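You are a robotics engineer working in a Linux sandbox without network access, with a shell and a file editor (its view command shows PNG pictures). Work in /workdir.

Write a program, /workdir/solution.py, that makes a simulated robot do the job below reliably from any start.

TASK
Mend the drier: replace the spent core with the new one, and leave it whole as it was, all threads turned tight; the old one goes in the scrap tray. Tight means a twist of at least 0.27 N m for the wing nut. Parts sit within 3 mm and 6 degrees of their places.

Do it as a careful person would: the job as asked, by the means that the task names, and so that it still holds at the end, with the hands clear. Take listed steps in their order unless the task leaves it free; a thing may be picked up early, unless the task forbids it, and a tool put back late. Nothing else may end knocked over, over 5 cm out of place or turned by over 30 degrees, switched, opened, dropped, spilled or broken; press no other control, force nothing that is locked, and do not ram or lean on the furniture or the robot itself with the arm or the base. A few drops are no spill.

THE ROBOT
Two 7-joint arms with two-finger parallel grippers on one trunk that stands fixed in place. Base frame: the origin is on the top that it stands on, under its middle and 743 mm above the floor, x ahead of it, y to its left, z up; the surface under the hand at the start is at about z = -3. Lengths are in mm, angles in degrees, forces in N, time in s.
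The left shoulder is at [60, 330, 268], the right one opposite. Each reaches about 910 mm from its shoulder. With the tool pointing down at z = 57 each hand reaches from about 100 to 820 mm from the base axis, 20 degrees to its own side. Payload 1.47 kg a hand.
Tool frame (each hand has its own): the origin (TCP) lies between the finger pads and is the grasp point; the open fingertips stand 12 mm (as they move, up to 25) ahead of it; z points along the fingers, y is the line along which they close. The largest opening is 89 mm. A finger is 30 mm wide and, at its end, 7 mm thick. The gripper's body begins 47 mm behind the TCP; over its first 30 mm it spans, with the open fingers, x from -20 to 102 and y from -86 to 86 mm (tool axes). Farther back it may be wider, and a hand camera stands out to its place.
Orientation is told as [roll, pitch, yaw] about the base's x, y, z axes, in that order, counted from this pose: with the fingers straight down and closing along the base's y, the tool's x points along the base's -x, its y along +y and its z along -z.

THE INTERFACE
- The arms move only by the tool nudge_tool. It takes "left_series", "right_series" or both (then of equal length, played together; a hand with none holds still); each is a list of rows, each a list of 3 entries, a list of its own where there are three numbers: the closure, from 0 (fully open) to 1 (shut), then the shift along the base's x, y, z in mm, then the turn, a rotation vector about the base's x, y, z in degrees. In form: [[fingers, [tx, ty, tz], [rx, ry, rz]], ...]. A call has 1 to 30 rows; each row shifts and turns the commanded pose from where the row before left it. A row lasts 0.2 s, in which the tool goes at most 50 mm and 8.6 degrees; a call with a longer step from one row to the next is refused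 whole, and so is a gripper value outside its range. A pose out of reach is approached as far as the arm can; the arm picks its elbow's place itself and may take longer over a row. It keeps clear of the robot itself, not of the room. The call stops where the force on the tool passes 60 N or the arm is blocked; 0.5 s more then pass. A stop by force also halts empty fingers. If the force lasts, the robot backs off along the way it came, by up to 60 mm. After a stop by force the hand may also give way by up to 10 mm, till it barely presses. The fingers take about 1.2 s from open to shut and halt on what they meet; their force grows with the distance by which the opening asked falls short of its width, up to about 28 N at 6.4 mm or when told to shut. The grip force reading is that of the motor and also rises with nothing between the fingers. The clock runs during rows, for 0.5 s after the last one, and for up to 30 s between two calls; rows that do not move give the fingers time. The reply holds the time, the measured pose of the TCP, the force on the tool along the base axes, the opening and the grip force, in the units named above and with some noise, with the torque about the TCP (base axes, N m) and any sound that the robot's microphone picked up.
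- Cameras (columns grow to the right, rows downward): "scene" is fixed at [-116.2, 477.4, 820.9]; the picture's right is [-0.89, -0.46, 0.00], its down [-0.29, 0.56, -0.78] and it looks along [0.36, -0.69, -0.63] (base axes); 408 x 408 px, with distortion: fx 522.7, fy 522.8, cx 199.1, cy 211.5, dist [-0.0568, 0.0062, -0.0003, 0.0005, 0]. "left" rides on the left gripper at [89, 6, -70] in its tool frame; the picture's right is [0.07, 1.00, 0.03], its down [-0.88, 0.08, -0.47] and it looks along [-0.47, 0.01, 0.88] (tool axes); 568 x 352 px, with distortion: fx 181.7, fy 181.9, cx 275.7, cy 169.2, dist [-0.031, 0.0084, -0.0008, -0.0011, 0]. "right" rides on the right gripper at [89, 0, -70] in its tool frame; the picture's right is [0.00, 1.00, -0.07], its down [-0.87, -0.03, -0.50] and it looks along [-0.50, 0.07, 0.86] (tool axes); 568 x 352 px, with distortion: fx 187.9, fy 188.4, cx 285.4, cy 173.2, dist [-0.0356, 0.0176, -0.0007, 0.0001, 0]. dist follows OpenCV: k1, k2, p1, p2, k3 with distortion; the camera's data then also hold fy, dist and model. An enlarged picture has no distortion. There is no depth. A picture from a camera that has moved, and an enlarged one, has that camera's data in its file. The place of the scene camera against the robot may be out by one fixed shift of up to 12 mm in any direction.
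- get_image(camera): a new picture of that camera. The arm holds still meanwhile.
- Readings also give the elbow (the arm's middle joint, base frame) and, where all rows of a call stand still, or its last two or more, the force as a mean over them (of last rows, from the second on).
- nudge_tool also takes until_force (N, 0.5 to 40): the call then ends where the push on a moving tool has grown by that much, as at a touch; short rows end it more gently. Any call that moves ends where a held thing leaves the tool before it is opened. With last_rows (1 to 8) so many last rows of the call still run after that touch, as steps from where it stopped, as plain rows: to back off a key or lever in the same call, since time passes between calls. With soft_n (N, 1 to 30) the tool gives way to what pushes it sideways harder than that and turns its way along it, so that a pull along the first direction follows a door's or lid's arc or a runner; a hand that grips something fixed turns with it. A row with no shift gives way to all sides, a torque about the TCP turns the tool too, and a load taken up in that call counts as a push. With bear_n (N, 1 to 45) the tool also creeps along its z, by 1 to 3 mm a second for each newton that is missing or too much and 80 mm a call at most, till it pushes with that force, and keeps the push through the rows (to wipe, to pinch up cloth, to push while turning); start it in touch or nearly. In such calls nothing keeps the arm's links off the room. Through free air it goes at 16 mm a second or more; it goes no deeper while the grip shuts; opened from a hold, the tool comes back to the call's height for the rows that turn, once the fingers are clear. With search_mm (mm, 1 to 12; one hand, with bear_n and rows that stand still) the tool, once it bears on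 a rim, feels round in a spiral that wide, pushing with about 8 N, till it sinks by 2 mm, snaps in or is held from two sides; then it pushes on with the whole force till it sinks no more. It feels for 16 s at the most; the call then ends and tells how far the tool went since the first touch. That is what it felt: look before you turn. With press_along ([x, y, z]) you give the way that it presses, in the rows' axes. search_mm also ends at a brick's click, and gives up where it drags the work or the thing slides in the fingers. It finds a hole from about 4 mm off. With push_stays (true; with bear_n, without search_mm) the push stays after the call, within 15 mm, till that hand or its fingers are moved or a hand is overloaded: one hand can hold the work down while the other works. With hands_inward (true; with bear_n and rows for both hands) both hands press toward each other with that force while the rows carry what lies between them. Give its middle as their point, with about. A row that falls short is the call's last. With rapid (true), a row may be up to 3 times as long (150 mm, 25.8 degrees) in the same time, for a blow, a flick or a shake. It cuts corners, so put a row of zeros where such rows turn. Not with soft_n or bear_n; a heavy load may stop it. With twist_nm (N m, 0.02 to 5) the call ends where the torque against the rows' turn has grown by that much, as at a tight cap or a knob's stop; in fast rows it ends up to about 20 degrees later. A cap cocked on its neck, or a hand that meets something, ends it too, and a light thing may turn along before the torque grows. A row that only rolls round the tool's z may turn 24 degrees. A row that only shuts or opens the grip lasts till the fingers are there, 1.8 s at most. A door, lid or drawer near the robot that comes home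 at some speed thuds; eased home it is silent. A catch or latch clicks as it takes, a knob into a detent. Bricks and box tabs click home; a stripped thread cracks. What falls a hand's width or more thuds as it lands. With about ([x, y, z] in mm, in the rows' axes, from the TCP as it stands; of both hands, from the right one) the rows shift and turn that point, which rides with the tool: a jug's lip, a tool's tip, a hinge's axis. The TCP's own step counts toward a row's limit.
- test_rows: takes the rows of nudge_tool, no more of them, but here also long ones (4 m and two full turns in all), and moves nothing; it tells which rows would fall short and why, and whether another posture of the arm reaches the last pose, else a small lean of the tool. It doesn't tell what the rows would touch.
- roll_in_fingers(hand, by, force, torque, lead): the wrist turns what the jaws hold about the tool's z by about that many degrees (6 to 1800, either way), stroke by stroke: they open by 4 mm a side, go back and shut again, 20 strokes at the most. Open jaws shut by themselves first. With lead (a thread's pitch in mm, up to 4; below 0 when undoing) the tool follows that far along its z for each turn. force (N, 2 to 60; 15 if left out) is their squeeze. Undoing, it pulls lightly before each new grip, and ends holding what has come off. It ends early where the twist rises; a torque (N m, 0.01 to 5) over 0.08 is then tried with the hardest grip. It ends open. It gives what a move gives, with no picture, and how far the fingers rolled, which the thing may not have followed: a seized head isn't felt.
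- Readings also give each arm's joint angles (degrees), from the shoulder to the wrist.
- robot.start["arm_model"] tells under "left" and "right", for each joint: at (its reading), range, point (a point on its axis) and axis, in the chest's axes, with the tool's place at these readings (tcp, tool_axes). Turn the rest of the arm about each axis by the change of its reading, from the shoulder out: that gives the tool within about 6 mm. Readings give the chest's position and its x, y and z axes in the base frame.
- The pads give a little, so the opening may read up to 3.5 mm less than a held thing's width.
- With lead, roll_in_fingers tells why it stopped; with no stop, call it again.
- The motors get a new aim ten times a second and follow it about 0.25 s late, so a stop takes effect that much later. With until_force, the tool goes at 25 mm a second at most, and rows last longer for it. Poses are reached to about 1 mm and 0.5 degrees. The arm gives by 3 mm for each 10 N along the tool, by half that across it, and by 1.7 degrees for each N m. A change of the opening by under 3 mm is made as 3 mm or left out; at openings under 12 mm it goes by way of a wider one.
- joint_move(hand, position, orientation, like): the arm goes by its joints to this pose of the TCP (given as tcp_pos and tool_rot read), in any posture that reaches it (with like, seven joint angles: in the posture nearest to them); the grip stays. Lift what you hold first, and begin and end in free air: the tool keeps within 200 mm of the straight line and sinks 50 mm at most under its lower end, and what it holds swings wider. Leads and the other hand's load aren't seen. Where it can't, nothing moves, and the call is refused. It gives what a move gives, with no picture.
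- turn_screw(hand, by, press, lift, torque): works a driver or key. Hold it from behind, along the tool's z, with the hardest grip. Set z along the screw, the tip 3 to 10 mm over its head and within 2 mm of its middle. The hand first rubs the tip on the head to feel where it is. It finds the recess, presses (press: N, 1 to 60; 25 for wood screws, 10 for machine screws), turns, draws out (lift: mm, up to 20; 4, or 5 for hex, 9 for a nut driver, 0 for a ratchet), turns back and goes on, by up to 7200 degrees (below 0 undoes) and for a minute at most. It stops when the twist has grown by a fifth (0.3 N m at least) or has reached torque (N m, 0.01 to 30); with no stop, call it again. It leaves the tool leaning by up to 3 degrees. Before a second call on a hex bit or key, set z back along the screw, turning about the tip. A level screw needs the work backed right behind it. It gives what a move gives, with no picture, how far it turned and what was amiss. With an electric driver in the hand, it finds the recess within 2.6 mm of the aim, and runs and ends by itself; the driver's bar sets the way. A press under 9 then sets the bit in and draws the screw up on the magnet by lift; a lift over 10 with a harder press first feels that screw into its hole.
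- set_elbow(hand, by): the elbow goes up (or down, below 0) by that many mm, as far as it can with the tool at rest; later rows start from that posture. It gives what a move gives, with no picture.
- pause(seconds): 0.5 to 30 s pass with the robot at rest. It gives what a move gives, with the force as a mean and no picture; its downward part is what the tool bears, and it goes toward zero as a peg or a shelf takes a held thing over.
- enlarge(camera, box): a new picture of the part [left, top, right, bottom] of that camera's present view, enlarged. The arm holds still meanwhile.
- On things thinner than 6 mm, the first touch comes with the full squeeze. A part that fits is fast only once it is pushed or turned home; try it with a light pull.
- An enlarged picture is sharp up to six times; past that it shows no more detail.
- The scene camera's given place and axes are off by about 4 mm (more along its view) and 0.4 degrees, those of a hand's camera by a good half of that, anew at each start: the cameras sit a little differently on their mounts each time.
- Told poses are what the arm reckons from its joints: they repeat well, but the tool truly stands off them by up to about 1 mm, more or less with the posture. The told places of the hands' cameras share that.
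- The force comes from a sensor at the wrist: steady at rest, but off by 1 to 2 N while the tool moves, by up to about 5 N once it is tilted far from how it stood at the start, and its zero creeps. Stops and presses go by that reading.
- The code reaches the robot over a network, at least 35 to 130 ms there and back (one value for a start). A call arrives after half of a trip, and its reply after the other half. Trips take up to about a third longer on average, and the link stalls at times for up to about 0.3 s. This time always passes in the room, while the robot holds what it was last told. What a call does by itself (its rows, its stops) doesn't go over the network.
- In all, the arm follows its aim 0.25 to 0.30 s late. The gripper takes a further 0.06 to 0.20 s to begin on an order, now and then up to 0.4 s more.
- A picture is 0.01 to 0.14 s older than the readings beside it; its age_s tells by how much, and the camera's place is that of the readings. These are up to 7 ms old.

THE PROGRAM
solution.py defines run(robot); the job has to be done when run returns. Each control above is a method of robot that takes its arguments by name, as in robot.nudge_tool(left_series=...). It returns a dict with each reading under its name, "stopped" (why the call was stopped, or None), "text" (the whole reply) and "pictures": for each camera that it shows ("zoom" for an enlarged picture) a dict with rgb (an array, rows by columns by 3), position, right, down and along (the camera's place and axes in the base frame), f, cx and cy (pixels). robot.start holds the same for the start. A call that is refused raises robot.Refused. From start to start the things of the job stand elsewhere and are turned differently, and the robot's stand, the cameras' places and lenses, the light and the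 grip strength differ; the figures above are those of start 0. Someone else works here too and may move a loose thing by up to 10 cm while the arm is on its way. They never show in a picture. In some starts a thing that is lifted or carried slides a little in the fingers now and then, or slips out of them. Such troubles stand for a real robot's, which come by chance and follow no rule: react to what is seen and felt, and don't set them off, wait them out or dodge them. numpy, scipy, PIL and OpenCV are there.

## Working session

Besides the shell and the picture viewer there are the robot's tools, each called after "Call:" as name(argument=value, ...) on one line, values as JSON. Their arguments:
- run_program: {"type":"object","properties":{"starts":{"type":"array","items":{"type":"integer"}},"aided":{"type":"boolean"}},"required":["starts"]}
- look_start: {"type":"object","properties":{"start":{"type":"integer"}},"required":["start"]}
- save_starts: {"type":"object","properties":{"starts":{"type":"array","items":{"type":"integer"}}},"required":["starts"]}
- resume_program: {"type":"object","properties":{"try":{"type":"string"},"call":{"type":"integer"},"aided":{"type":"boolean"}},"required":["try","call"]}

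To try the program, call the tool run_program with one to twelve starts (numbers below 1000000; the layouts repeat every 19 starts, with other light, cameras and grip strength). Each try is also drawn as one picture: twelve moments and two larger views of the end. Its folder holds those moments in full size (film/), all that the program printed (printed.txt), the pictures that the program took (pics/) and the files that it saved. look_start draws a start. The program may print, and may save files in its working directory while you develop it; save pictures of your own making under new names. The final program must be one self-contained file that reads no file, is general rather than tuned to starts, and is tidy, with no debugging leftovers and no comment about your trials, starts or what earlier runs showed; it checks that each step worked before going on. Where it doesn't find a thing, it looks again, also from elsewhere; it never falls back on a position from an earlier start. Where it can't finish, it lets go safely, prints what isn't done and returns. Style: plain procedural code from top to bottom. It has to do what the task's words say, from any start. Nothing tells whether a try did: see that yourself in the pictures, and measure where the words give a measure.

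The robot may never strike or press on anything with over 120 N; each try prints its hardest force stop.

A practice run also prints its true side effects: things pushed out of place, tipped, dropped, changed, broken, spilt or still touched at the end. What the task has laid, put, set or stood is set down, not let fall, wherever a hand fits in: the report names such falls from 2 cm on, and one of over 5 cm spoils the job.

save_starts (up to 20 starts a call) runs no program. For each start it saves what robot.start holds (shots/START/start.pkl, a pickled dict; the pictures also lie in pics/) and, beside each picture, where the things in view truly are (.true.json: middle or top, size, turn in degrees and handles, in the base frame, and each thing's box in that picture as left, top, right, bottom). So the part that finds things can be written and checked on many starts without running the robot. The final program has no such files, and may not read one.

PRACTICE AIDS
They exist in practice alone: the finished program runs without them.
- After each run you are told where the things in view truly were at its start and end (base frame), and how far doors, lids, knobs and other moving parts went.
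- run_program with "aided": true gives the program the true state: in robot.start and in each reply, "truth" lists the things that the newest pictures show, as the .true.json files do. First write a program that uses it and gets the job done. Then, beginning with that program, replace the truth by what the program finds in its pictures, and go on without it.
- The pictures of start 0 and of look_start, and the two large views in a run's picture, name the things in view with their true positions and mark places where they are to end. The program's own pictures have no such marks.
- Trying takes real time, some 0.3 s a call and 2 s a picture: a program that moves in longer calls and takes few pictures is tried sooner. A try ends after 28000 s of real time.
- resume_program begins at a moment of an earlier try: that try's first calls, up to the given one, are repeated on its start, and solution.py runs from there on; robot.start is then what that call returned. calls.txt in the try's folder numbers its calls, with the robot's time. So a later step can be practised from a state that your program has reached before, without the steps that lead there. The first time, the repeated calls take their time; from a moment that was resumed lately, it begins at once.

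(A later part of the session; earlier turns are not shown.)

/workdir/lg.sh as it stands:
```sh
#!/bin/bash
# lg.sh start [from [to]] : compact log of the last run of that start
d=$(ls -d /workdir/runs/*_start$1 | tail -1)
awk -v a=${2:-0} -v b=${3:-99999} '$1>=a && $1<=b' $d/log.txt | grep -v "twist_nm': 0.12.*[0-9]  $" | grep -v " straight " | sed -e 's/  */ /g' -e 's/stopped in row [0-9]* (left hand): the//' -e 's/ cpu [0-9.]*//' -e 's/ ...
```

```bash
cd /workdir && W=175 ./lg.sh 12 380 1400 | grep -v " \. " | head -120
```

```text
 385.7 identify -> 0.31 spring plate [325.4 8.5 122.2] foot 107.4 yaw 94.2 tilt 0.0 | true [325, 8, 123] foot 108.0 yaw -86.0 tilt 0 v38-39 q 0.76 l 0.40 c220
 391.7 still_there -> True spring plate [325.7 8.7 122.2] foot 107.4 yaw 94.1 tilt 0.0 | true [325, 8, 123] foot 108.0 yaw -86.0 tilt 0 v41-41 q 0.78 l 0.31 c225
 397.0 pick -> None spring plate [325.7 8.7 122.2] foot 107.4 yaw 94.1 tilt 0.0 | true [325, 8, 123] foot 108.0 yaw -86.0 tilt 0 v40-41 c229
 397.0 tool [326.2 8.3 146.8] yaw 64 lean [0. -0.] wrist -64 w 25.6
 400.1 DROP ('spring plate', 1, 'rise', 20) [326.2 8.3 172.1]
 409.3 PRINT Mishap: the spring plate has slipped.
 416.9 identify -> 0.29 shell [145.1 54.7 66. ] foot -4.1 yaw 80.0 tilt 0.1 | true [145, 54, 64] foot -4.0 yaw -100.0 tilt 0 v42-43 q 0.87 l 0.33 c243
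 428.9 identify -> 0.3 scrap tray [445.5 296.9 10.2] foot -8.1 yaw 27.0 tilt 0.0 | true [445, 299, 13] foot -4.0 yaw -63.0 tilt 0 v44-45 q 0.76 l 0.39 c251
 439.2 identify -> 0.26 new core [444.1 15.3 34.7] foot -5.1 yaw 3.0 tilt 0.6 | true [445, 14, 36] foot -4.0 yaw 29.0 tilt 0 v47-48 q 0.69 l 0.37 c259
 448.3 identify -> 0.0 spent core [325.7 8.8 75.1] foot 35.4 yaw 94.1 tilt 0.0 | true [326, 8, 76] foot 36.0 yaw -86.0 tilt 0 v49-50 q 0.59 l 0.13 c266
 448.3 identify -> 0.09 spent core [325.6 8.4 75.8] foot 36.1 yaw 94.2 tilt 1.1 | true [326, 8, 76] foot 36.0 yaw -86.0 tilt 0 v49-50 q 0.63 l 0.15 c266
 453.6 identify -> 0.0 new core [444.1 15.3 34.7] foot -5.1 yaw 3.0 tilt 0.6 | true [445, 14, 36] foot -4.0 yaw 29.0 tilt 0 v51-51 q 0.80 l 0.05 c269
 461.6 identify -> 0.37 wing nut [190.1 -50.8 8.2] foot -3.9 yaw -119.3 tilt 0.1 | true [190, -51, 8] foot -4.0 yaw 61.0 tilt 0 v52-53 q 0.91 l 0.40 c274
 465.7 identify -> 0.0 shell [145.1 54.7 66. ] foot -4.1 yaw 80.0 tilt 0.1 | true [145, 54, 64] foot -4.0 yaw -100.0 tilt 0 v54-54 q 0.33 l 0.01 c277
 471.6 identify -> 0.33 wing nut [324.9 190.2 8.2] foot -3.9 yaw 80.4 tilt 0.3 | true [325, 190, 8] foot -4.0 yaw -100.0 tilt 0 v55-56 q 0.89 l 0.37 c282
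 518.8 identify -> 0.32 spring plate [326.9 8. 114.1] foot 128.9 yaw 1.2 tilt 179.9 | true [326, 8, 123] foot 108.0 yaw -84.0 tilt 0 v61-62 q 0.71 l 0.45 c298
 526.7 identify -> 0.22 spring plate [326.5 8.3 112.7] foot 127.5 yaw 1.4 tilt 179.7 | true [326, 8, 123] foot 108.0 yaw -84.0 tilt 0 v63-64 q 0.65 l 0.33 c304
 526.7 hunt -> True spring plate [326.5 8.3 112.7] foot 127.5 yaw 1.4 tilt 179.7 | true [326, 8, 123] foot 108.0 yaw -84.0 tilt 0 v57-64 c304
 533.3 still_there -> True spring plate [326.5 8.7 112.7] foot 127.5 yaw 1.3 tilt 179.7 | true [326, 8, 123] foot 108.0 yaw -84.0 tilt 0 v66-66 q 0.71 l 0.27 c309
 541.2 pick -> None spring plate [326.5 8.7 112.7] foot 127.5 yaw 1.3 tilt 179.7 | true [326, 8, 123] foot 108.0 yaw -84.0 tilt 0 v65-66 c315
 541.2 tool [326.6 9.1 125.8] yaw -89 lean [-5.2 0.4] wrist 136 w 49.7
 546.2 DROP ('spring plate', 2, 'across', 0.6) [226. 1.6 112.9]
 554.7 PRINT Mishap: the spring plate has slipped.
 563.0 MOVED spent core [[326.0, 8.0, 76.0]] [221.0, 46.0, 36.0] -85.0 0
 566.6 identify -> 0.27 shell [145. 54.6 66.2] foot -3.9 yaw 80.0 tilt 0.1 | true [145, 54, 64] foot -4.0 yaw -100.0 tilt 0 v67-68 q 0.85 l 0.31 c331
 577.6 identify -> 0.2 scrap tray [445.6 297.8 10.7] foot -8.0 yaw 26.8 tilt 0.0 | true [445, 299, 13] foot -4.0 yaw -63.0 tilt 0 v69-70 q 0.58 l 0.34 c339
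 582.4 identify -> 0.0 scrap tray [445.6 297.8 10.7] foot -8.0 yaw 26.8 tilt 0.0 | true [445, 299, 13] foot -4.0 yaw -63.0 tilt 0 v71-71 q 0.11 l 0.00 c342
 589.9 identify -> 0.24 new core [444.5 14.4 35.2] foot -4.6 yaw 2.7 tilt 0.3 | true [445, 14, 36] foot -4.0 yaw 29.0 tilt 0 v72-73 q 0.70 l 0.34 c348
 598.2 identify -> 0.0 spent core [325.6 8.4 75.8] foot 36.1 yaw 94.2 tilt 1.1 | true [221, 46, 36] foot -4.0 yaw -85.0 tilt 0 v74-75 q 0.24 l 0.01 c354
 598.2 identify -> 0.0 spent core [325.6 8.4 75.8] foot 36.1 yaw 94.2 tilt 1.1 | true [221, 46, 36] foot -4.0 yaw -85.0 tilt 0 v74-75 q 0.30 l 0.02 c354
 603.6 identify -> 0.0 new core [444.5 14.4 35.2] foot -4.6 yaw 2.7 tilt 0.3 | true [445, 14, 36] foot -4.0 yaw 29.0 tilt 0 v76-76 q 0.42 l 0.01 c357
 612.7 identify -> 0.35 wing nut [190. -50.6 7.6] foot -4.5 yaw -119.0 tilt 0.2 | true [190, -51, 8] foot -4.0 yaw 61.0 tilt 0 v77-78 q 0.87 l 0.40 c363
 616.6 identify -> 0.0 shell [145. 54.6 66.2] foot -3.9 yaw 80.0 tilt 0.1 | true [145, 54, 64] foot -4.0 yaw -100.0 tilt 0 v79-79 q 0.47 l 0.01 c366
 622.4 identify -> 0.31 wing nut [325.2 190.3 7.4] foot -4.7 yaw 80.6 tilt 0.4 | true [325, 190, 8] foot -4.0 yaw -100.0 tilt 0 v80-81 q 0.86 l 0.36 c371
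 666.1 identify -> 0.0 spring plate [474. -114. 14.4] foot 22.1 yaw -110.0 tilt 121.0 | true [222, 46, 84] foot 68.0 yaw -82.0 tilt 0 v86-87 q 0.17 l 0.05 c387
 674.0 identify -> 0.0 spring plate [462. -148. 14.4] foot 22.1 yaw -110.0 tilt 121.0 | true [222, 46, 84] foot 68.0 yaw -82.0 tilt 0 v88-89 q 0.17 l 0.06 c394
 680.8 identify -> 0.0 spring plate [452. -182. 14.4] foot 22.1 yaw -110.0 tilt 121.0 | true [222, 46, 84] foot 68.0 yaw -82.0 tilt 0 v90-91 q 0.26 l 0.07 c400
 680.8 identify -> 0.0 spring plate [474. -114. 14.4] foot 22.1 yaw -110.0 tilt 121.0 | true [222, 46, 84] foot 68.0 yaw -82.0 tilt 0 v86-87 q 0.32 l 0.12 c400
 680.8 identify -> 0.0 spring plate [462. -148. 14.4] foot 22.1 yaw -110.0 tilt 121.0 | true [222, 46, 84] foot 68.0 yaw -82.0 tilt 0 v88-89 q 0.50 l 0.22 c400
 680.8 identify -> 0.0 spring plate [452. -182. 14.4] foot 22.1 yaw -110.0 tilt 121.0 | true [222, 46, 84] foot 68.0 yaw -82.0 tilt 0 v90-91 q 0.47 l 0.21 c400
 680.8 hunt -> False spring plate [452. -182. 14.4] foot 22.1 yaw -110.0 tilt 121.0 | true [222, 46, 84] foot 68.0 yaw -82.0 tilt 0 v82-91 c400
 744.7 identify -> 0.0 spring plate [476. -120. 14.4] foot 22.1 yaw -110.0 tilt 121.0 | true [222, 46, 84] foot 68.0 yaw -82.0 tilt 0 v96-97 q 0.34 l 0.08 c416
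 748.5 x left hand would fall short: row 2 (row 2: the arm is stretched; short by 16.0 mm and 4.0 degrees; no clear posture reaches the las
 748.5 x left hand would fall short: row 5, 6 (row 5: the arm is stretched; short by 4.0 mm and 7.0 degrees; no clear posture reaches the l
 756.7 x left hand would fall short: row 5, 6 (row 5: the arm is stretched; short by 3.0 mm and 4.0 degrees; no clear posture reaches the l
 761.0 identify -> 0.0 spring plate [462. -226. 14.4] foot 22.1 yaw -110.0 tilt 121.0 | true [222, 46, 84] foot 68.0 yaw -82.0 tilt 0 v98-99 q 0.34 l 0.08 c448
 765.1 x left hand would fall short: row 6 (row 6: the arm is stretched; short by 9.0 mm and 31.0 degrees; no clear posture reaches the las
 773.2 x left hand would fall short: row 5 (row 5: the arm is stretched; short by 9.0 mm and 23.0 degrees; no clear posture reaches the las
 777.5 identify -> 0.0 spring plate [426. -272. 14.4] foot 22.1 yaw -110.0 tilt 121.0 | true [222, 46, 84] foot 68.0 yaw -82.0 tilt 0 v100-101 q 0.29 l 0.09 c480
 777.5 identify -> 0.0 spring plate [476. -120. 14.4] foot 22.1 yaw -110.0 tilt 121.0 | true [222, 46, 84] foot 68.0 yaw -82.0 tilt 0 v96-97 q 0.43 l 0.14 c480
 777.5 identify -> 0.09 spring plate [473.6 -218.6 19.1] foot 19.4 yaw -107.0 tilt 90.9 | true [222, 46, 84] foot 68.0 yaw -82.0 tilt 0 v98-99 q 0.55 l 0.16 c480
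 796.4 x left hand would fall short: row 6, 7 (row 6: the arm is stretched; short by 12.0 mm and 22.0 degrees; no clear posture reaches the
 806.2 x left hand would fall short: row 5 (row 5: the arm is stretched; short by 23.0 mm and 31.0 degrees; no clear posture reaches the la
 811.8 identify -> 0.0 spring plate [473.6 -218.6 19.3] foot 19.6 yaw -107.0 tilt 90.9 | true [222, 46, 84] foot 68.0 yaw -82.0 tilt 0 v103-104 q 0.28 l 0.08 c514
 811.8 identify -> 0.0 spring plate [473.6 -218.6 19.3] foot 19.6 yaw -107.0 tilt 90.9 | true [222, 46, 84] foot 68.0 yaw -82.0 tilt 0 v103-104 q 0.29 l 0.14 c514
 811.8 identify -> 0.0 spring plate [426. -272. 14.4] foot 22.1 yaw -110.0 tilt 121.0 | true [222, 46, 84] foot 68.0 yaw -82.0 tilt 0 v100-101 q 0.37 l 0.21 c514
 811.8 hunt -> False spring plate [426. -272. 14.4] foot 22.1 yaw -110.0 tilt 121.0 | true [222, 46, 84] foot 68.0 yaw -82.0 tilt 0 v92-104 c514
 862.0 x left hand would fall short: row 4 (row 4: the arm is stretched; short by 16.0 mm and 21.0 degrees; no clear posture reaches the la
 870.0 x left hand would fall short: row 3 (row 3: the arm is stretched; short by 16.0 mm and 15.0 degrees; no clear posture reaches the la
 874.2 identify -> 0.0 spring plate [464. -220. 14.4] foot 22.1 yaw -120.0 tilt 121.0 | true [222, 46, 84] foot 68.0 yaw -82.0 tilt 0 v109-110 q 0.30 l 0.09 c555
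 883.2 identify -> 0.0 spring plate [472. -128. 14.4] foot 22.1 yaw -110.0 tilt 121.0 | true [222, 46, 84] foot 68.0 yaw -82.0 tilt 0 v111-112 q 0.38 l 0.07 c562
 886.8 x left hand would fall short: row 4 (row 4: the arm is stretched; short by 8.0 mm and 11.0 degrees; no clear posture reaches the las
 894.8 x left hand would fall short: row 3 (row 3: the arm is stretched; short by 8.0 mm and 6.0 degrees; no clear posture reaches the last
 899.1 identify -> 0.0 spring plate [422. -284. 14.4] foot 22.1 yaw -110.0 tilt 121.0 | true [222, 46, 84] foot 68.0 yaw -82.0 tilt 0 v113-114 q 0.26 l 0.05 c594
 899.1 identify -> 0.11 spring plate [475.2 -214.5 19.6] foot 19.4 yaw -106.4 tilt 89.3 | true [222, 46, 84] foot 68.0 yaw -82.0 tilt 0 v109-110 q 0.58 l 0.20 c594
 913.4 x left hand would fall short: row 3 (row 3: the arm is stretched; short by 31.0 mm and 6.0 degrees; no clear posture reaches the las
 913.4 x left hand would fall short: row 8, 9, 10 (row 8: the arm is stretched; short by 8.0 mm and 25.0 degrees; no clear posture reaches 
 923.5 x left hand would fall short: row 5, 6 (row 5: the arm is stretched; short by 7.0 mm and 12.0 degrees; no clear posture reaches the 
 929.2 identify -> 0.0 spring plate [475.2 -214.5 19.6] foot 19.4 yaw -106.4 tilt 89.3 | true [222, 46, 84] foot 68.0 yaw -82.0 tilt 0 v116-117 q 0.25 l 0.10 c628
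 929.2 identify -> 0.0 spring plate [475.2 -214.5 19.6] foot 19.4 yaw -106.4 tilt 89.3 | true [222, 46, 84] foot 68.0 yaw -82.0 tilt 0 v116-117 q 0.39 l 0.17 c628
 929.2 identify -> 0.0 spring plate [472. -128. 14.4] foot 22.1 yaw -110.0 tilt 121.0 | true [222, 46, 84] foot 68.0 yaw -82.0 tilt 0 v111-112 q 0.49 l 0.18 c628
 929.2 identify -> 0.0 spring plate [422. -284. 14.4] foot 22.1 yaw -110.0 tilt 121.0 | true [222, 46, 84] foot 68.0 yaw -82.0 tilt 0 v113-114 q 0.32 l 0.14 c628
 929.2 hunt -> False spring plate [422. -284. 14.4] foot 22.1 yaw -110.0 tilt 121.0 | true [222, 46, 84] foot 68.0 yaw -82.0 tilt 0 v105-117 c628
 982.0 identify -> 0.15 spring plate [445.3 15.8 76.2] foot 90.9 yaw -2.2 tilt 173.8 | true [222, 46, 84] foot 68.0 yaw -82.0 tilt 0 v122-123 q 0.50 l 0.30 c643
 989.8 identify -> 0.13 spring plate [445.6 14.7 70.6] foot 85.4 yaw -2.2 tilt 176.8 | true [222, 46, 84] foot 68.0 yaw -82.0 tilt 0 v124-125 q 0.54 l 0.25 c649
 989.8 identify -> 0.15 spring plate [444.8 15.2 68.8] foot 83.6 yaw -2.7 tilt 179.4 | true [222, 46, 84] foot 68.0 yaw -82.0 tilt 0 v124-125 q 0.57 l 0.27 c649
 989.8 hunt -> True spring plate [444.8 15.2 68.8] foot 83.6 yaw -2.7 tilt 179.4 | true [222, 46, 84] foot 68.0 yaw -82.0 tilt 0 v118-125 c649
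1021.5 identify -> 0.08 spent core [221.6 47. 37.2] foot -2.6 yaw 0.2 tilt 1.1 | true [221, 46, 36] foot -4.0 yaw -85.0 tilt 0 v130-131 q 0.70 l 0.12 c665
1031.6 identify -> 0.09 spent core [221.9 47. 37.2] foot -2.5 yaw 0.2 tilt 0.8 | true [221, 46, 36] foot -4.0 yaw -85.0 tilt 0 v132-133 q 0.67 l 0.14 c672
1031.6 identify -> 0.09 spent core [221.9 47. 37.1] foot -2.7 yaw 0.6 tilt 0.7 | true [221, 46, 36] foot -4.0 yaw -85.0 tilt 0 v132-133 q 0.66 l 0.14 c672
1031.6 hunt -> True spent core [221.9 47. 37.1] foot -2.7 yaw 0.6 tilt 0.7 | true [221, 46, 36] foot -4.0 yaw -85.0 tilt 0 v126-133 c672
1042.1 still_there -> True spring plate [444.6 15.3 68.8] foot 83.6 yaw -2.6 tilt 179.4 | true [222, 46, 84] foot 68.0 yaw -82.0 tilt 0 v136-136 q 0.57 l 0.22 c679
1048.3 pick -> None spring plate [444.6 15.3 68.8] foot 83.6 yaw -2.6 tilt 179.4 | true [222, 46, 84] foot 68.0 yaw -82.0 tilt 0 v134-136 c683
1048.3 tool [444.6 15.2 82.2] yaw 87 lean [0.1 0.3] wrist -56 w 49.7
1053.3 PRINT Mishap: the hand has fallen short of its target.
1056.2 MOVED new core [[445.0, 14.0, 36.0]] [492.0, 113.0, 36.0] 61.0 0
1056.2 look_in_hand -> True spring plate [490.3 116.8 22.3] foot 37.1 yaw 30.6 tilt 179.8 | true [222, 46, 84] foot 68.0 yaw -82.0 tilt 0 v137-137 grip [0.2 0.2 5.5] [0.6 -0.4
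1057.6 lower_onto -> None spring plate [490. 115. 10.4] foot 25.2 yaw 30.0 tilt 180.0 | true [222, 46, 84] foot 68.0 yaw -82.0 tilt 0 v137-137 c689
1057.6 tool [490.8 117.3 42.5] yaw 121 lean [0.4 0.5] wrist -39 w 49.1
1067.9 identify -> 0.28 shell [145. 54.6 65.9] foot -4.2 yaw 80.1 tilt 0.2 | true [145, 54, 64] foot -4.0 yaw -100.0 tilt 0 v138-139 q 0.86 l 0.32 c697
1080.4 identify -> 0.21 scrap tray [445.7 297.2 10.8] foot -8.0 yaw 26.9 tilt 0.0 | true [445, 299, 13] foot -4.0 yaw -63.0 tilt 0 v140-141 q 0.62 l 0.33 c705
1090.6 identify -> 0.0 spring plate [490. 115. 10.4] foot 25.2 yaw 30.0 tilt 180.0 | true [222, 46, 84] foot 68.0 yaw -82.0 tilt 0 v143-144 q 0.39 l 0.04 c713
1090.6 identify -> 0.0 spring plate [490. 115. 10.4] foot 25.2 yaw 30.0 tilt 180.0 | true [222, 46, 84] foot 68.0 yaw -82.0 tilt 0 v143-144 q 0.39 l 0.05 c713
1099.8 identify -> 0.0 new core [444.5 14.4 35.3] foot -4.5 yaw 2.7 tilt 0.3 | true [492, 114, 36] foot -4.0 yaw 61.0 tilt 0 v145-146 q 0.08 l 0.00 c719
1099.8 identify -> 0.0 new core [444.5 14.4 35.3] foot -4.5 yaw 2.7 tilt 0.3 | true [492, 114, 36] foot -4.0 yaw 61.0 tilt 0 v145-146 q 0.18 l 0.01 c719
1112.3 identify -> 0.09 spent core [221.4 46.9 37.6] foot -2.2 yaw 0.2 tilt 0.6 | true [221, 46, 36] foot -4.0 yaw -85.0 tilt 0 v148-149 q 0.67 l 0.14 c728
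1112.3 identify -> 0.09 spent core [221.4 46.9 37.5] foot -2.3 yaw 0.5 tilt 0.5 | true [221, 46, 36] foot -4.0 yaw -85.0 tilt 0 v148-149 q 0.66 l 0.14 c728
1122.0 identify -> 0.36 wing nut [190.1 -50.6 8.1] foot -4.0 yaw -119.3 tilt 0.0 | true [190, -51, 8] foot -4.0 yaw 61.0 tilt 0 v150-151 q 0.89 l 0.40 c734
1126.8 identify -> 0.0 shell [145. 54.6 65.9] foot -4.2 yaw 80.1 tilt 0.2 | true [145, 54, 64] foot -4.0 yaw -100.0 tilt 0 v152-152 q 0.35 l 0.01 c737
1132.8 identify -> 0.32 wing nut [325. 190. 8.] foot -4.1 yaw 80.4 tilt 0.4 | true [325, 190, 8] foot -4.0 yaw -100.0 tilt 0 v153-154 q 0.88 l 0.36 c742
1178.8 identify -> 0.17 spring plate [492.7 114.9 71.6] foot 86.4 yaw 30.3 tilt 176.5 | true [222, 46, 84] foot 68.0 yaw -82.0 tilt 0 v159-160 q 0.61 l 0.28 c757
1186.5 identify -> 0.14 spring plate [492.5 113.3 70.3] foot 85.1 yaw 30.1 tilt 177.9 | true [222, 46, 84] foot 68.0 yaw -82.0 tilt 0 v161-162 q 0.54 l 0.25 c763
1186.5 identify -> 0.14 spring plate [492.5 113.3 70.3] foot 85.1 yaw 30.1 tilt 177.9 | true [222, 46, 84] foot 68.0 yaw -82.0 tilt 0 v161-162 q 0.54 l 0.25 c763
1186.5 hunt -> True spring plate [492.5 113.3 70.3] foot 85.1 yaw 30.1 tilt 177.9 | true [222, 46, 84] foot 68.0 yaw -82.0 tilt 0 v155-162 c763
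1215.1 identify -> 0.22 new core [492.5 113.8 31.7] foot -8.0 yaw 0.3 tilt 0.3 | true [492, 114, 36] foot -4.0 yaw 61.0 tilt 0 v167-168 q 0.66 l 0.34 c778
1225.3 identify -> 0.28 new core [492. 113.8 34.6] foot -5.2 yaw 0.8 tilt 0.8 | true [492, 114, 36] foot -4.0 yaw 61.0 tilt 0 v169-170 q 0.78 l 0.36 c784
1225.3 hunt -> True new core [492. 113.8 34.6] foot -5.2 yaw 0.8 tilt 0.8 | true [492, 114, 36] foot -4.0 yaw 61.0 tilt 0 v163-170 c784
1231.8 still_there -> True spring plate [493.2 113. 70.3] foot 85.1 yaw 30.0 tilt 177.9 | true [222, 46, 84] foot 68.0 yaw -82.0 tilt 0 v172-172 q 0.63 l 0.21 c789
1239.8 pick -> None spring plate [493.2 113. 70.3] foot 85.1 yaw 30.0 tilt 177.9 | true [222, 46, 84] foot 68.0 yaw -82.0 tilt 0 v171-172 c795
1239.8 tool [494.2 111.5 83.6] yaw 120 lean [8.4 5.4] wrist -23 w 49.1
1247.6 MOVED new core [[492.0, 114.0, 36.0]] [494.0, 35.0, 29.0] 154.0 77
1247.6 identify -> 0.0 new core [492. 113.8 34.6] foot -5.2 yaw 0.8 tilt 0.8 | true [494, 35, 29] foot -13.0 yaw 154.0 tilt 77 v173-173 q 0.50 l 0.13 c798
1247.6 look_in_hand -> False spring plate [475.3 9.3 39.4] foot 46.8 yaw 145.4 tilt 120.1 | true [222, 46, 84] foot 68.0 yaw -82.0 tilt 0 v174-174 grip [-2.4 -0.2 -1.1] [11.6 
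1250.3 lower_onto -> None spring plate [475. 10. 14.4] foot 22.0 yaw 145.3 tilt 121.0 | true [222, 46, 84] foot 68.0 yaw -82.0 tilt 0 v173-174 c800
1250.3 tool [469.3 0.8 33.7] yaw -122 lean [39.1 -28.4] wrist 143 w 49.1
1260.1 MOVED new core [[494.0, 35.0, 29.0]] [493.0, 36.0, 21.0] 147.0 90
1263.8 identify -> 0.0 spring plate [475. 10. 14.4] foot 22.0 yaw 145.3 tilt 121.0 | true [222, 46, 84] foot 68.0 yaw -82.0 tilt 0 v175-176 q 0.30 l 0.03 c810
1263.8 identify -> 0.0 spring plate [475. 10. 14.4] foot 22.0 yaw 145.3 tilt 121.0 | true [222, 46, 84] foot 68.0 yaw -82.0 tilt 0 v175-176 q 0.38 l 0.06 c810
1313.8 identify -> 0.27 spring plate [221.8 46.9 83.5] foot 68.7 yaw 0.1 tilt 0.2 | true [222, 46, 84] foot 68.0 yaw -82.0 tilt 0 v181-182 q 0.66 l 0.42 c826
1322.0 identify -> 0.3 spring plate [221.6 46.4 81.3] foot 66.5 yaw 0.1 tilt 1.6 | true [222, 46, 84] foot 68.0 yaw -82.0 tilt 0 v183-184 q 0.73 l 0.41 c832
```

View /tmp/a.png

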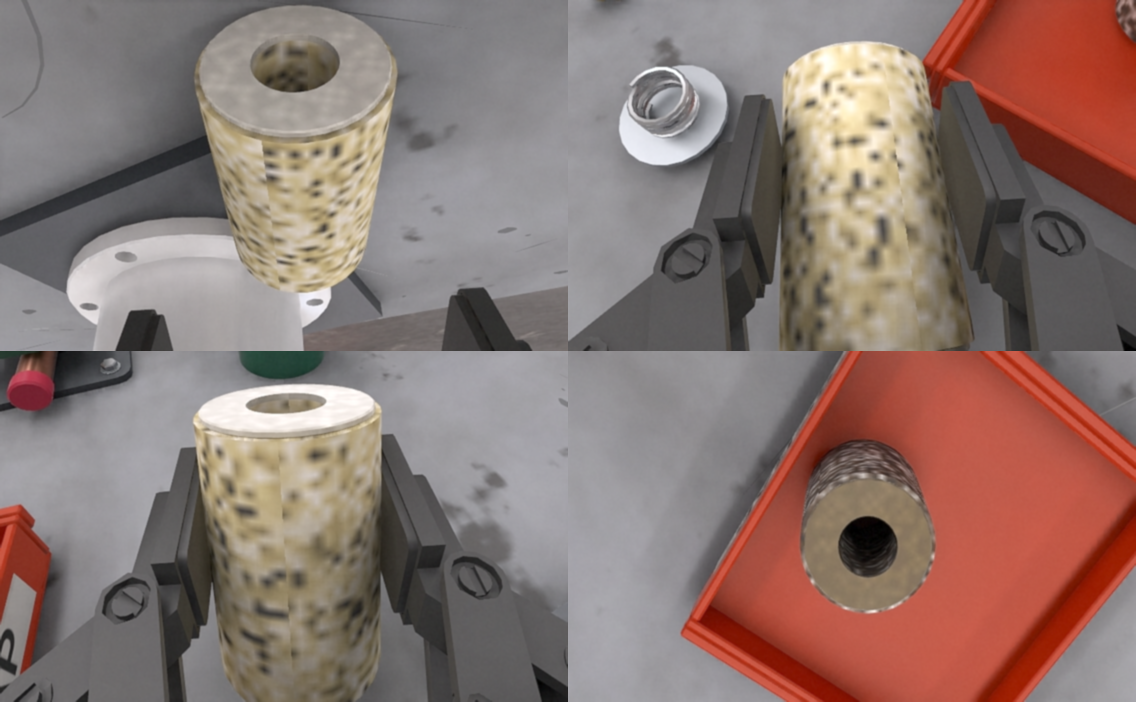

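```bash
cd /workdir && W=175 ./lg.sh 8 | grep -E "pick|tool|lower_onto|look_in_hand|PRINT|DROP|MOVED" | head -80
```

```text
 182.0 look_in_hand -> True wing nut [159.6 -79.9 14.3] foot 2.4 yaw 59.9 tilt 0.3 | true [160, -81, 23] foot 11.0 yaw 60.0 tilt 0 v25-25 grip [0.2 0.2 48.2] [0.6 -0.2] q 0.41
 184.2 . {'until_force': 5} [159.9, -81.1, 30.4] -119.9 F [0.6, 0.2, 0.8] Tz 0.01 w 4.9 the force on the tool changed by as much 
 184.2 lower_onto -> None wing nut [160. -80. 2.8] foot -9.1 yaw 60.0 tilt 0.0 | true [160, -81, 23] foot 11.0 yaw 60.0 tilt 0 v24-25 c112
 184.2 tool [159.9 -81.1 30.4] yaw -120 lean [0.3 -0.1] wrist 138 w 4.9
 297.2 . {} [390.6, -21.8, 134.6] -119.9 F [0.6, -0.1, 0.1] Tz 0.0 w 0.0 the held thing left the tool; the comman 
 301.1 PRINT Mishap: the wing nut has slipped.
 404.6 pick -> None shell [301.9 -57.5 99.5] foot 30.5 yaw 83.0 tilt 0.1 | true [303, -58, 97] foot 30.0 yaw -97.0 tilt 0 v44-45 c237
 404.6 tool [301.8 -56.9 166.1] yaw -7 lean [-0.2 0. ] wrist -128 w 21.6
 411.0 look_in_hand -> True shell [146.5 55.1 81.6] foot 12.7 yaw 80.3 tilt 0.5 | true [147, 55, 80] foot 13.0 yaw -100.0 tilt 0 v47-47 grip [-0.6 0.8 135.9] [-0. -0.4] q 0.81
 413.9 . {'until_force': 14} [145.6, 54.0, 126.4] -9.8 F [0.2, 0.0, -2.9] Tz 0.01 w 21.6 the force on the tool changed by as much 
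 413.9 lower_onto -> None shell [145. 55. 59.8] foot -9.1 yaw 80.0 tilt 0.0 | true [147, 55, 80] foot 13.0 yaw -100.0 tilt 0 v46-47 c242
 413.9 tool [145.6 54. 126.4] yaw -10 lean [-0.3 -0.1] wrist -132 w 21.6
 440.2 pick -> None spring plate [302.2 -58. 114.9] foot 100.3 yaw 82.8 tilt 0.7 | true [303, -58, 116] foot 101.0 yaw -97.0 tilt 0 v52-53 c266
 440.2 tool [302.3 -58.2 139.7] yaw -127 lean [0. 0.4] wrist 111 w 25.1
 445.8 look_in_hand -> True spring plate [490.9 39.8 26.7] foot 12.2 yaw 99.7 tilt 0.4 | true [491, 41, 29] foot 13.0 yaw -80.0 tilt 1 v55-55 grip [-0.4 -0. 40.2] [0.3 0.5] q 
 448.3 . {'until_force': 5} [491.1, 40.2, 30.3] -110.2 F [0.0, 0.1, 0.4] Tz -0.01 w 25.1 the force on the tool changed by as much 
 448.3 lower_onto -> None spring plate [490. 40. 5.4] foot -9.1 yaw 100.0 tilt 0.0 | true [491, 41, 29] foot 13.0 yaw -80.0 tilt 1 v54-55 c271
 448.3 tool [491.1 40.2 30.3] yaw -110 lean [0. -0.2] wrist 101 w 25.1
 477.2 pick -> None spent core [302. -57. 68.6] foot 29.5 yaw 83.3 tilt 0.4 | true [303, -58, 70] foot 30.0 yaw -97.0 tilt 0 v60-61 c296
 477.2 tool [302.5 -57.2 104. ] yaw -107 lean [0. -0.2] wrist 135 w 49.7
 484.2 look_in_hand -> True spent core [393.7 209.5 79.2] foot 40.0 yaw 100.0 tilt 0.4 | true [395, 209, 79] foot 40.0 yaw -80.0 tilt 0 v63-63 grip [-0.4 -0.1 73.4] [0.3 0.2] 
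 487.9 . {'until_force': 5} [393.7, 209.6, 68.6] -90.0 F [0.5, -0.1, -2.8] Tz 0.01 w 49.7 the force on the tool changed by as much 
 487.9 lower_onto -> None spent core [394.8 208.6 34. ] foot -5.1 yaw 100.0 tilt 0.0 | true [395, 209, 79] foot 40.0 yaw -80.0 tilt 0 v62-63 c301
 487.9 tool [393.7 209.6 68.6] yaw -90 lean [0.1 -0.4] wrist 110 w 49.7
 509.2 pick -> None new core [199.8 -179.4 29.2] foot -10.0 yaw 1.1 tilt 0.7 | true [201, -180, 30] foot -9.0 yaw -115.0 tilt 0 v66-68 c320
 509.2 tool [200.1 -179.5 64.2] yaw 121 lean [-0.1 0.6] wrist 21 w 48.9
 511.9 DROP ('new core', 1, 'across', 0.8) [202.9 -45.6 106.8]
 520.1 PRINT Mishap: the new core has slipped.
 523.9 MOVED wing nut [[443.0, -40.0, 3.0], [160.0, -82.0, 3.0]] [151.0, -139.0, 3.0] -107.0 0
 680.9 pick -> None new core [191.9 -14.3 16. ] foot 15.2 yaw -100.1 tilt 88.8 | true [193, -15, 16] foot -17.0 yaw -101.0 tilt 90 v101-103 c429
 680.9 tool [188.4 -13.8 23.6] yaw -10 lean [3.7 19.6] wrist -146 w 49.1
 691.4 look_in_hand -> True new core [220.7 221.4 58.7] foot 24.4 yaw -20.1 tilt 28.7 | true [221, 221, 58] foot 8.0 yaw 7.0 tilt 28 v105-105 grip [-43.1 0. -8.2] [54. 0.1] q 
 694.3 . {'until_force': 5} [221.3, 224.6, 45.1] 66.0 F [2.5, 0.0, -0.4] Tz -0.34 w 48.3 the force on the tool changed by as much 
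 694.3 lower_onto -> None new core [220. 220. 36.6] foot 2.0 yaw -20.3 tilt 28.0 | true [221, 221, 58] foot 8.0 yaw 7.0 tilt 28 v104-105 c435
 694.3 tool [221.3 224.6 45.1] yaw 67 lean [-74.8 31. ] wrist -176 w 48.3
 706.9 . {} [231.4, 227.8, 57.2] 165.5 F [2.0, 0.4, -1.4] Tz -0.27 w 59.9 the force on the tool passed its limit a 
 706.9 PRINT Mishap: the hand was  force on the tool passed its limit at 75 N (the readings are from after the stop); the commanded pose is now the measured one.
 715.5 MOVED spent core [[394.0, 209.0, 34.0]] [343.0, 230.0, 34.0] -69.0 0
 715.5 MOVED scrap tray [[396.0, 208.0, 8.0]] [376.0, 224.0, 8.0] -98.0 0
 882.4 pick -> None spent core [133.1 243.3 15.2] foot 15.2 yaw 65.8 tilt 90.1 | true [343, 230, 34] foot -5.0 yaw -69.0 tilt 0 v143-145 c623
 882.4 tool [143.2 239.3 23.4] yaw 156 lean [9.5 22.5] wrist -5 w 48.3
 893.3 MOVED new core [[135.0, 243.0, 15.0]] [493.0, 133.0, 40.0] -58.0 91
 893.3 look_in_hand -> True spent core [488.2 130.9 40.2] foot 1.1 yaw -59.6 tilt 0.3 | true [343, 230, 34] foot -5.0 yaw -69.0 tilt 0 v147-147 grip [-50.9 -0.2 32.9] [52. 0.1
 895.4 lower_onto -> None spent core [490. 130. 29.8] foot -9.3 yaw -60.0 tilt 0.0 | true [343, 230, 34] foot -5.0 yaw -69.0 tilt 0 v146-147 c629
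 895.4 tool [496.2 134.9 37.2] yaw 30 lean [-32.3 56.7] wrist -149 w 48.3
 904.6 MOVED new core [[492.0, 133.0, 40.0]] [494.0, 133.0, 15.0] -60.0 90
 922.9 pick -> None spent core [493.5 133.7 14.7] foot 14.6 yaw -59.5 tilt 89.9 | true [343, 230, 34] foot -5.0 yaw -69.0 tilt 0 v150-151 c649
 922.9 tool [486.8 128.8 22.3] yaw 31 lean [7.6 -12.8] wrist -92 w 48.1
 928.8 MOVED new core [[494.0, 133.0, 15.0]] [491.0, 131.0, 52.0] 18.0 180
 928.8 look_in_hand -> True spent core [490.4 131.3 51.1] foot 12.0 yaw -40.0 tilt 0.5 | true [343, 230, 34] foot -5.0 yaw -69.0 tilt 0 v153-153 grip [-44.8 0. 19. ] [55.3 0. 
 931.4 . {'until_force': 5} [494.7, 135.5, 38.8] 48.1 F [1.3, 0.5, 0.0] Tz -0.08 w 48.1 the force on the tool changed by as much 
 931.4 lower_onto -> None spent core [490. 130. 29.8] foot -9.3 yaw -40.0 tilt 0.0 | true [343, 230, 34] foot -5.0 yaw -69.0 tilt 0 v152-153 c654
 931.4 tool [494.7 135.5 38.8] yaw 48 lean [-56.3 49.7] wrist -143 w 48.1
 941.6 MOVED new core [[491.0, 131.0, 52.0]] [490.0, 131.0, 30.0] 18.0 180
 955.6 pick -> None spent core [489.4 130.7 30.2] foot -8.9 yaw -40.4 tilt 0.2 | true [343, 230, 34] foot -5.0 yaw -69.0 tilt 0 v156-157 c673
 955.6 tool [488.9 130.5 65.1] yaw 149 lean [-0.1 0.2] wrist -7 w 49.7
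 959.9 MOVED new core [[490.0, 131.0, 30.0]] [394.0, 198.0, 129.0] 19.0 180
 962.0 MOVED new core [[394.0, 198.0, 129.0]] [394.0, 196.0, 80.0] 19.0 179
 962.0 look_in_hand -> True spent core [393.2 195.3 80.9] foot 41.8 yaw -39.9 tilt 0.3 | true [343, 230, 34] foot -5.0 yaw -69.0 tilt 0 v160-160 grip [0.7 0.2 73.1] [0.8 -0.1]
 965.9 . {'until_force': 5} [392.0, 196.5, 69.0] 149.9 F [0.1, -0.3, -2.2] Tz 0.01 w 49.7 the force on the tool changed by as much 
 965.9 lower_onto -> None spent core [392.3 196.8 34. ] foot -5.1 yaw -40.0 tilt 0.0 | true [343, 230, 34] foot -5.0 yaw -69.0 tilt 0 v158-160 c680
 965.9 tool [392. 196.5 69. ] yaw 150 lean [-0.1 -0.4] wrist -8 w 49.7
 970.8 MOVED new core [[394.0, 196.0, 80.0]] [394.0, 196.0, 34.0] 19.0 180
 988.2 pick -> None new core [342.4 230.5 33.1] foot -6.0 yaw -0.4 tilt 0.3 | true [394, 196, 34] foot -5.0 yaw 19.0 tilt 180 v163-164 c699
 988.2 tool [341.8 230.4 68.5] yaw 140 lean [0.1 0.4] wrist -20 w 48.3
 995.9 MOVED spent core [[343.0, 230.0, 34.0]] [304.0, -59.0, 100.0] -105.0 1
 995.9 look_in_hand -> True new core [303.3 -58.2 98.8] foot 59.7 yaw -36.7 tilt 0.6 | true [394, 196, 34] foot -5.0 yaw 19.0 tilt 180 v165-165 grip [-0.2 -0.1 74.3] [0.8 0.1]
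 999.1 . {'until_force': 5} [302.4, -56.5, 103.5] 102.9 F [-0.1, -0.3, -2.9] Tz 0.01 w 48.3 the force on the tool changed by as much 
 999.1 lower_onto -> None new core [302.2 -57.6 69.1] foot 30.0 yaw -36.9 tilt 0.0 | true [394, 196, 34] foot -5.0 yaw 19.0 tilt 180 v165-165 c705
 999.1 tool [302.4 -56.5 103.5] yaw 103 lean [-0.8 -0.3] wrist -17 w 48.3
1003.8 MOVED spent core [[304.0, -59.0, 100.0]] [303.0, -58.0, 70.0] -107.0 0
1021.4 pick -> None spring plate [490.7 40.6 5.5] foot -9.1 yaw 100.2 tilt 0.3 | true [491, 41, 7] foot -9.0 yaw -80.0 tilt 0 v168-170 c726
1021.4 tool [491.1 41.4 30.2] yaw -100 lean [-0.4 -0.1] wrist 117 w 25.1
1025.1 DROP ('spring plate', 2, 'across', 0.95) [302.2 -56.6 165.2]
1033.9 PRINT Mishap: the spring plate has slipped.
1154.6 pick -> None spring plate [303.1 -57.8 115.1] foot 100.6 yaw 89.6 tilt 0.4 | true [304, -58, 116] foot 101.0 yaw -92.0 tilt 0 v194-195 c814
1154.6 tool [303.4 -58.3 140.4] yaw -120 lean [-0.2 0.4] wrist 118 w 25.1
1156.2 look_in_hand -> True spring plate [301.9 -56.9 134.7] foot 120.1 yaw 89.6 tilt 0.6 | true [303, -57, 136] foot 121.0 yaw -93.0 tilt 0 v196-196 grip [-0. 0.1 40.1] [0.5 
1159.0 . {'until_force': 5} [301.6, -56.7, 140.4] -119.7 F [0.5, -0.7, 0.0] Tz 0.01 w 25.1 the force on the tool changed by as much 
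1159.0 lower_onto -> None spring plate [302.1 -56.5 115.3] foot 100.7 yaw 90.0 tilt 0.0 | true [303, -57, 136] foot 121.0 yaw -93.0 tilt 0 v196-196 c819
```

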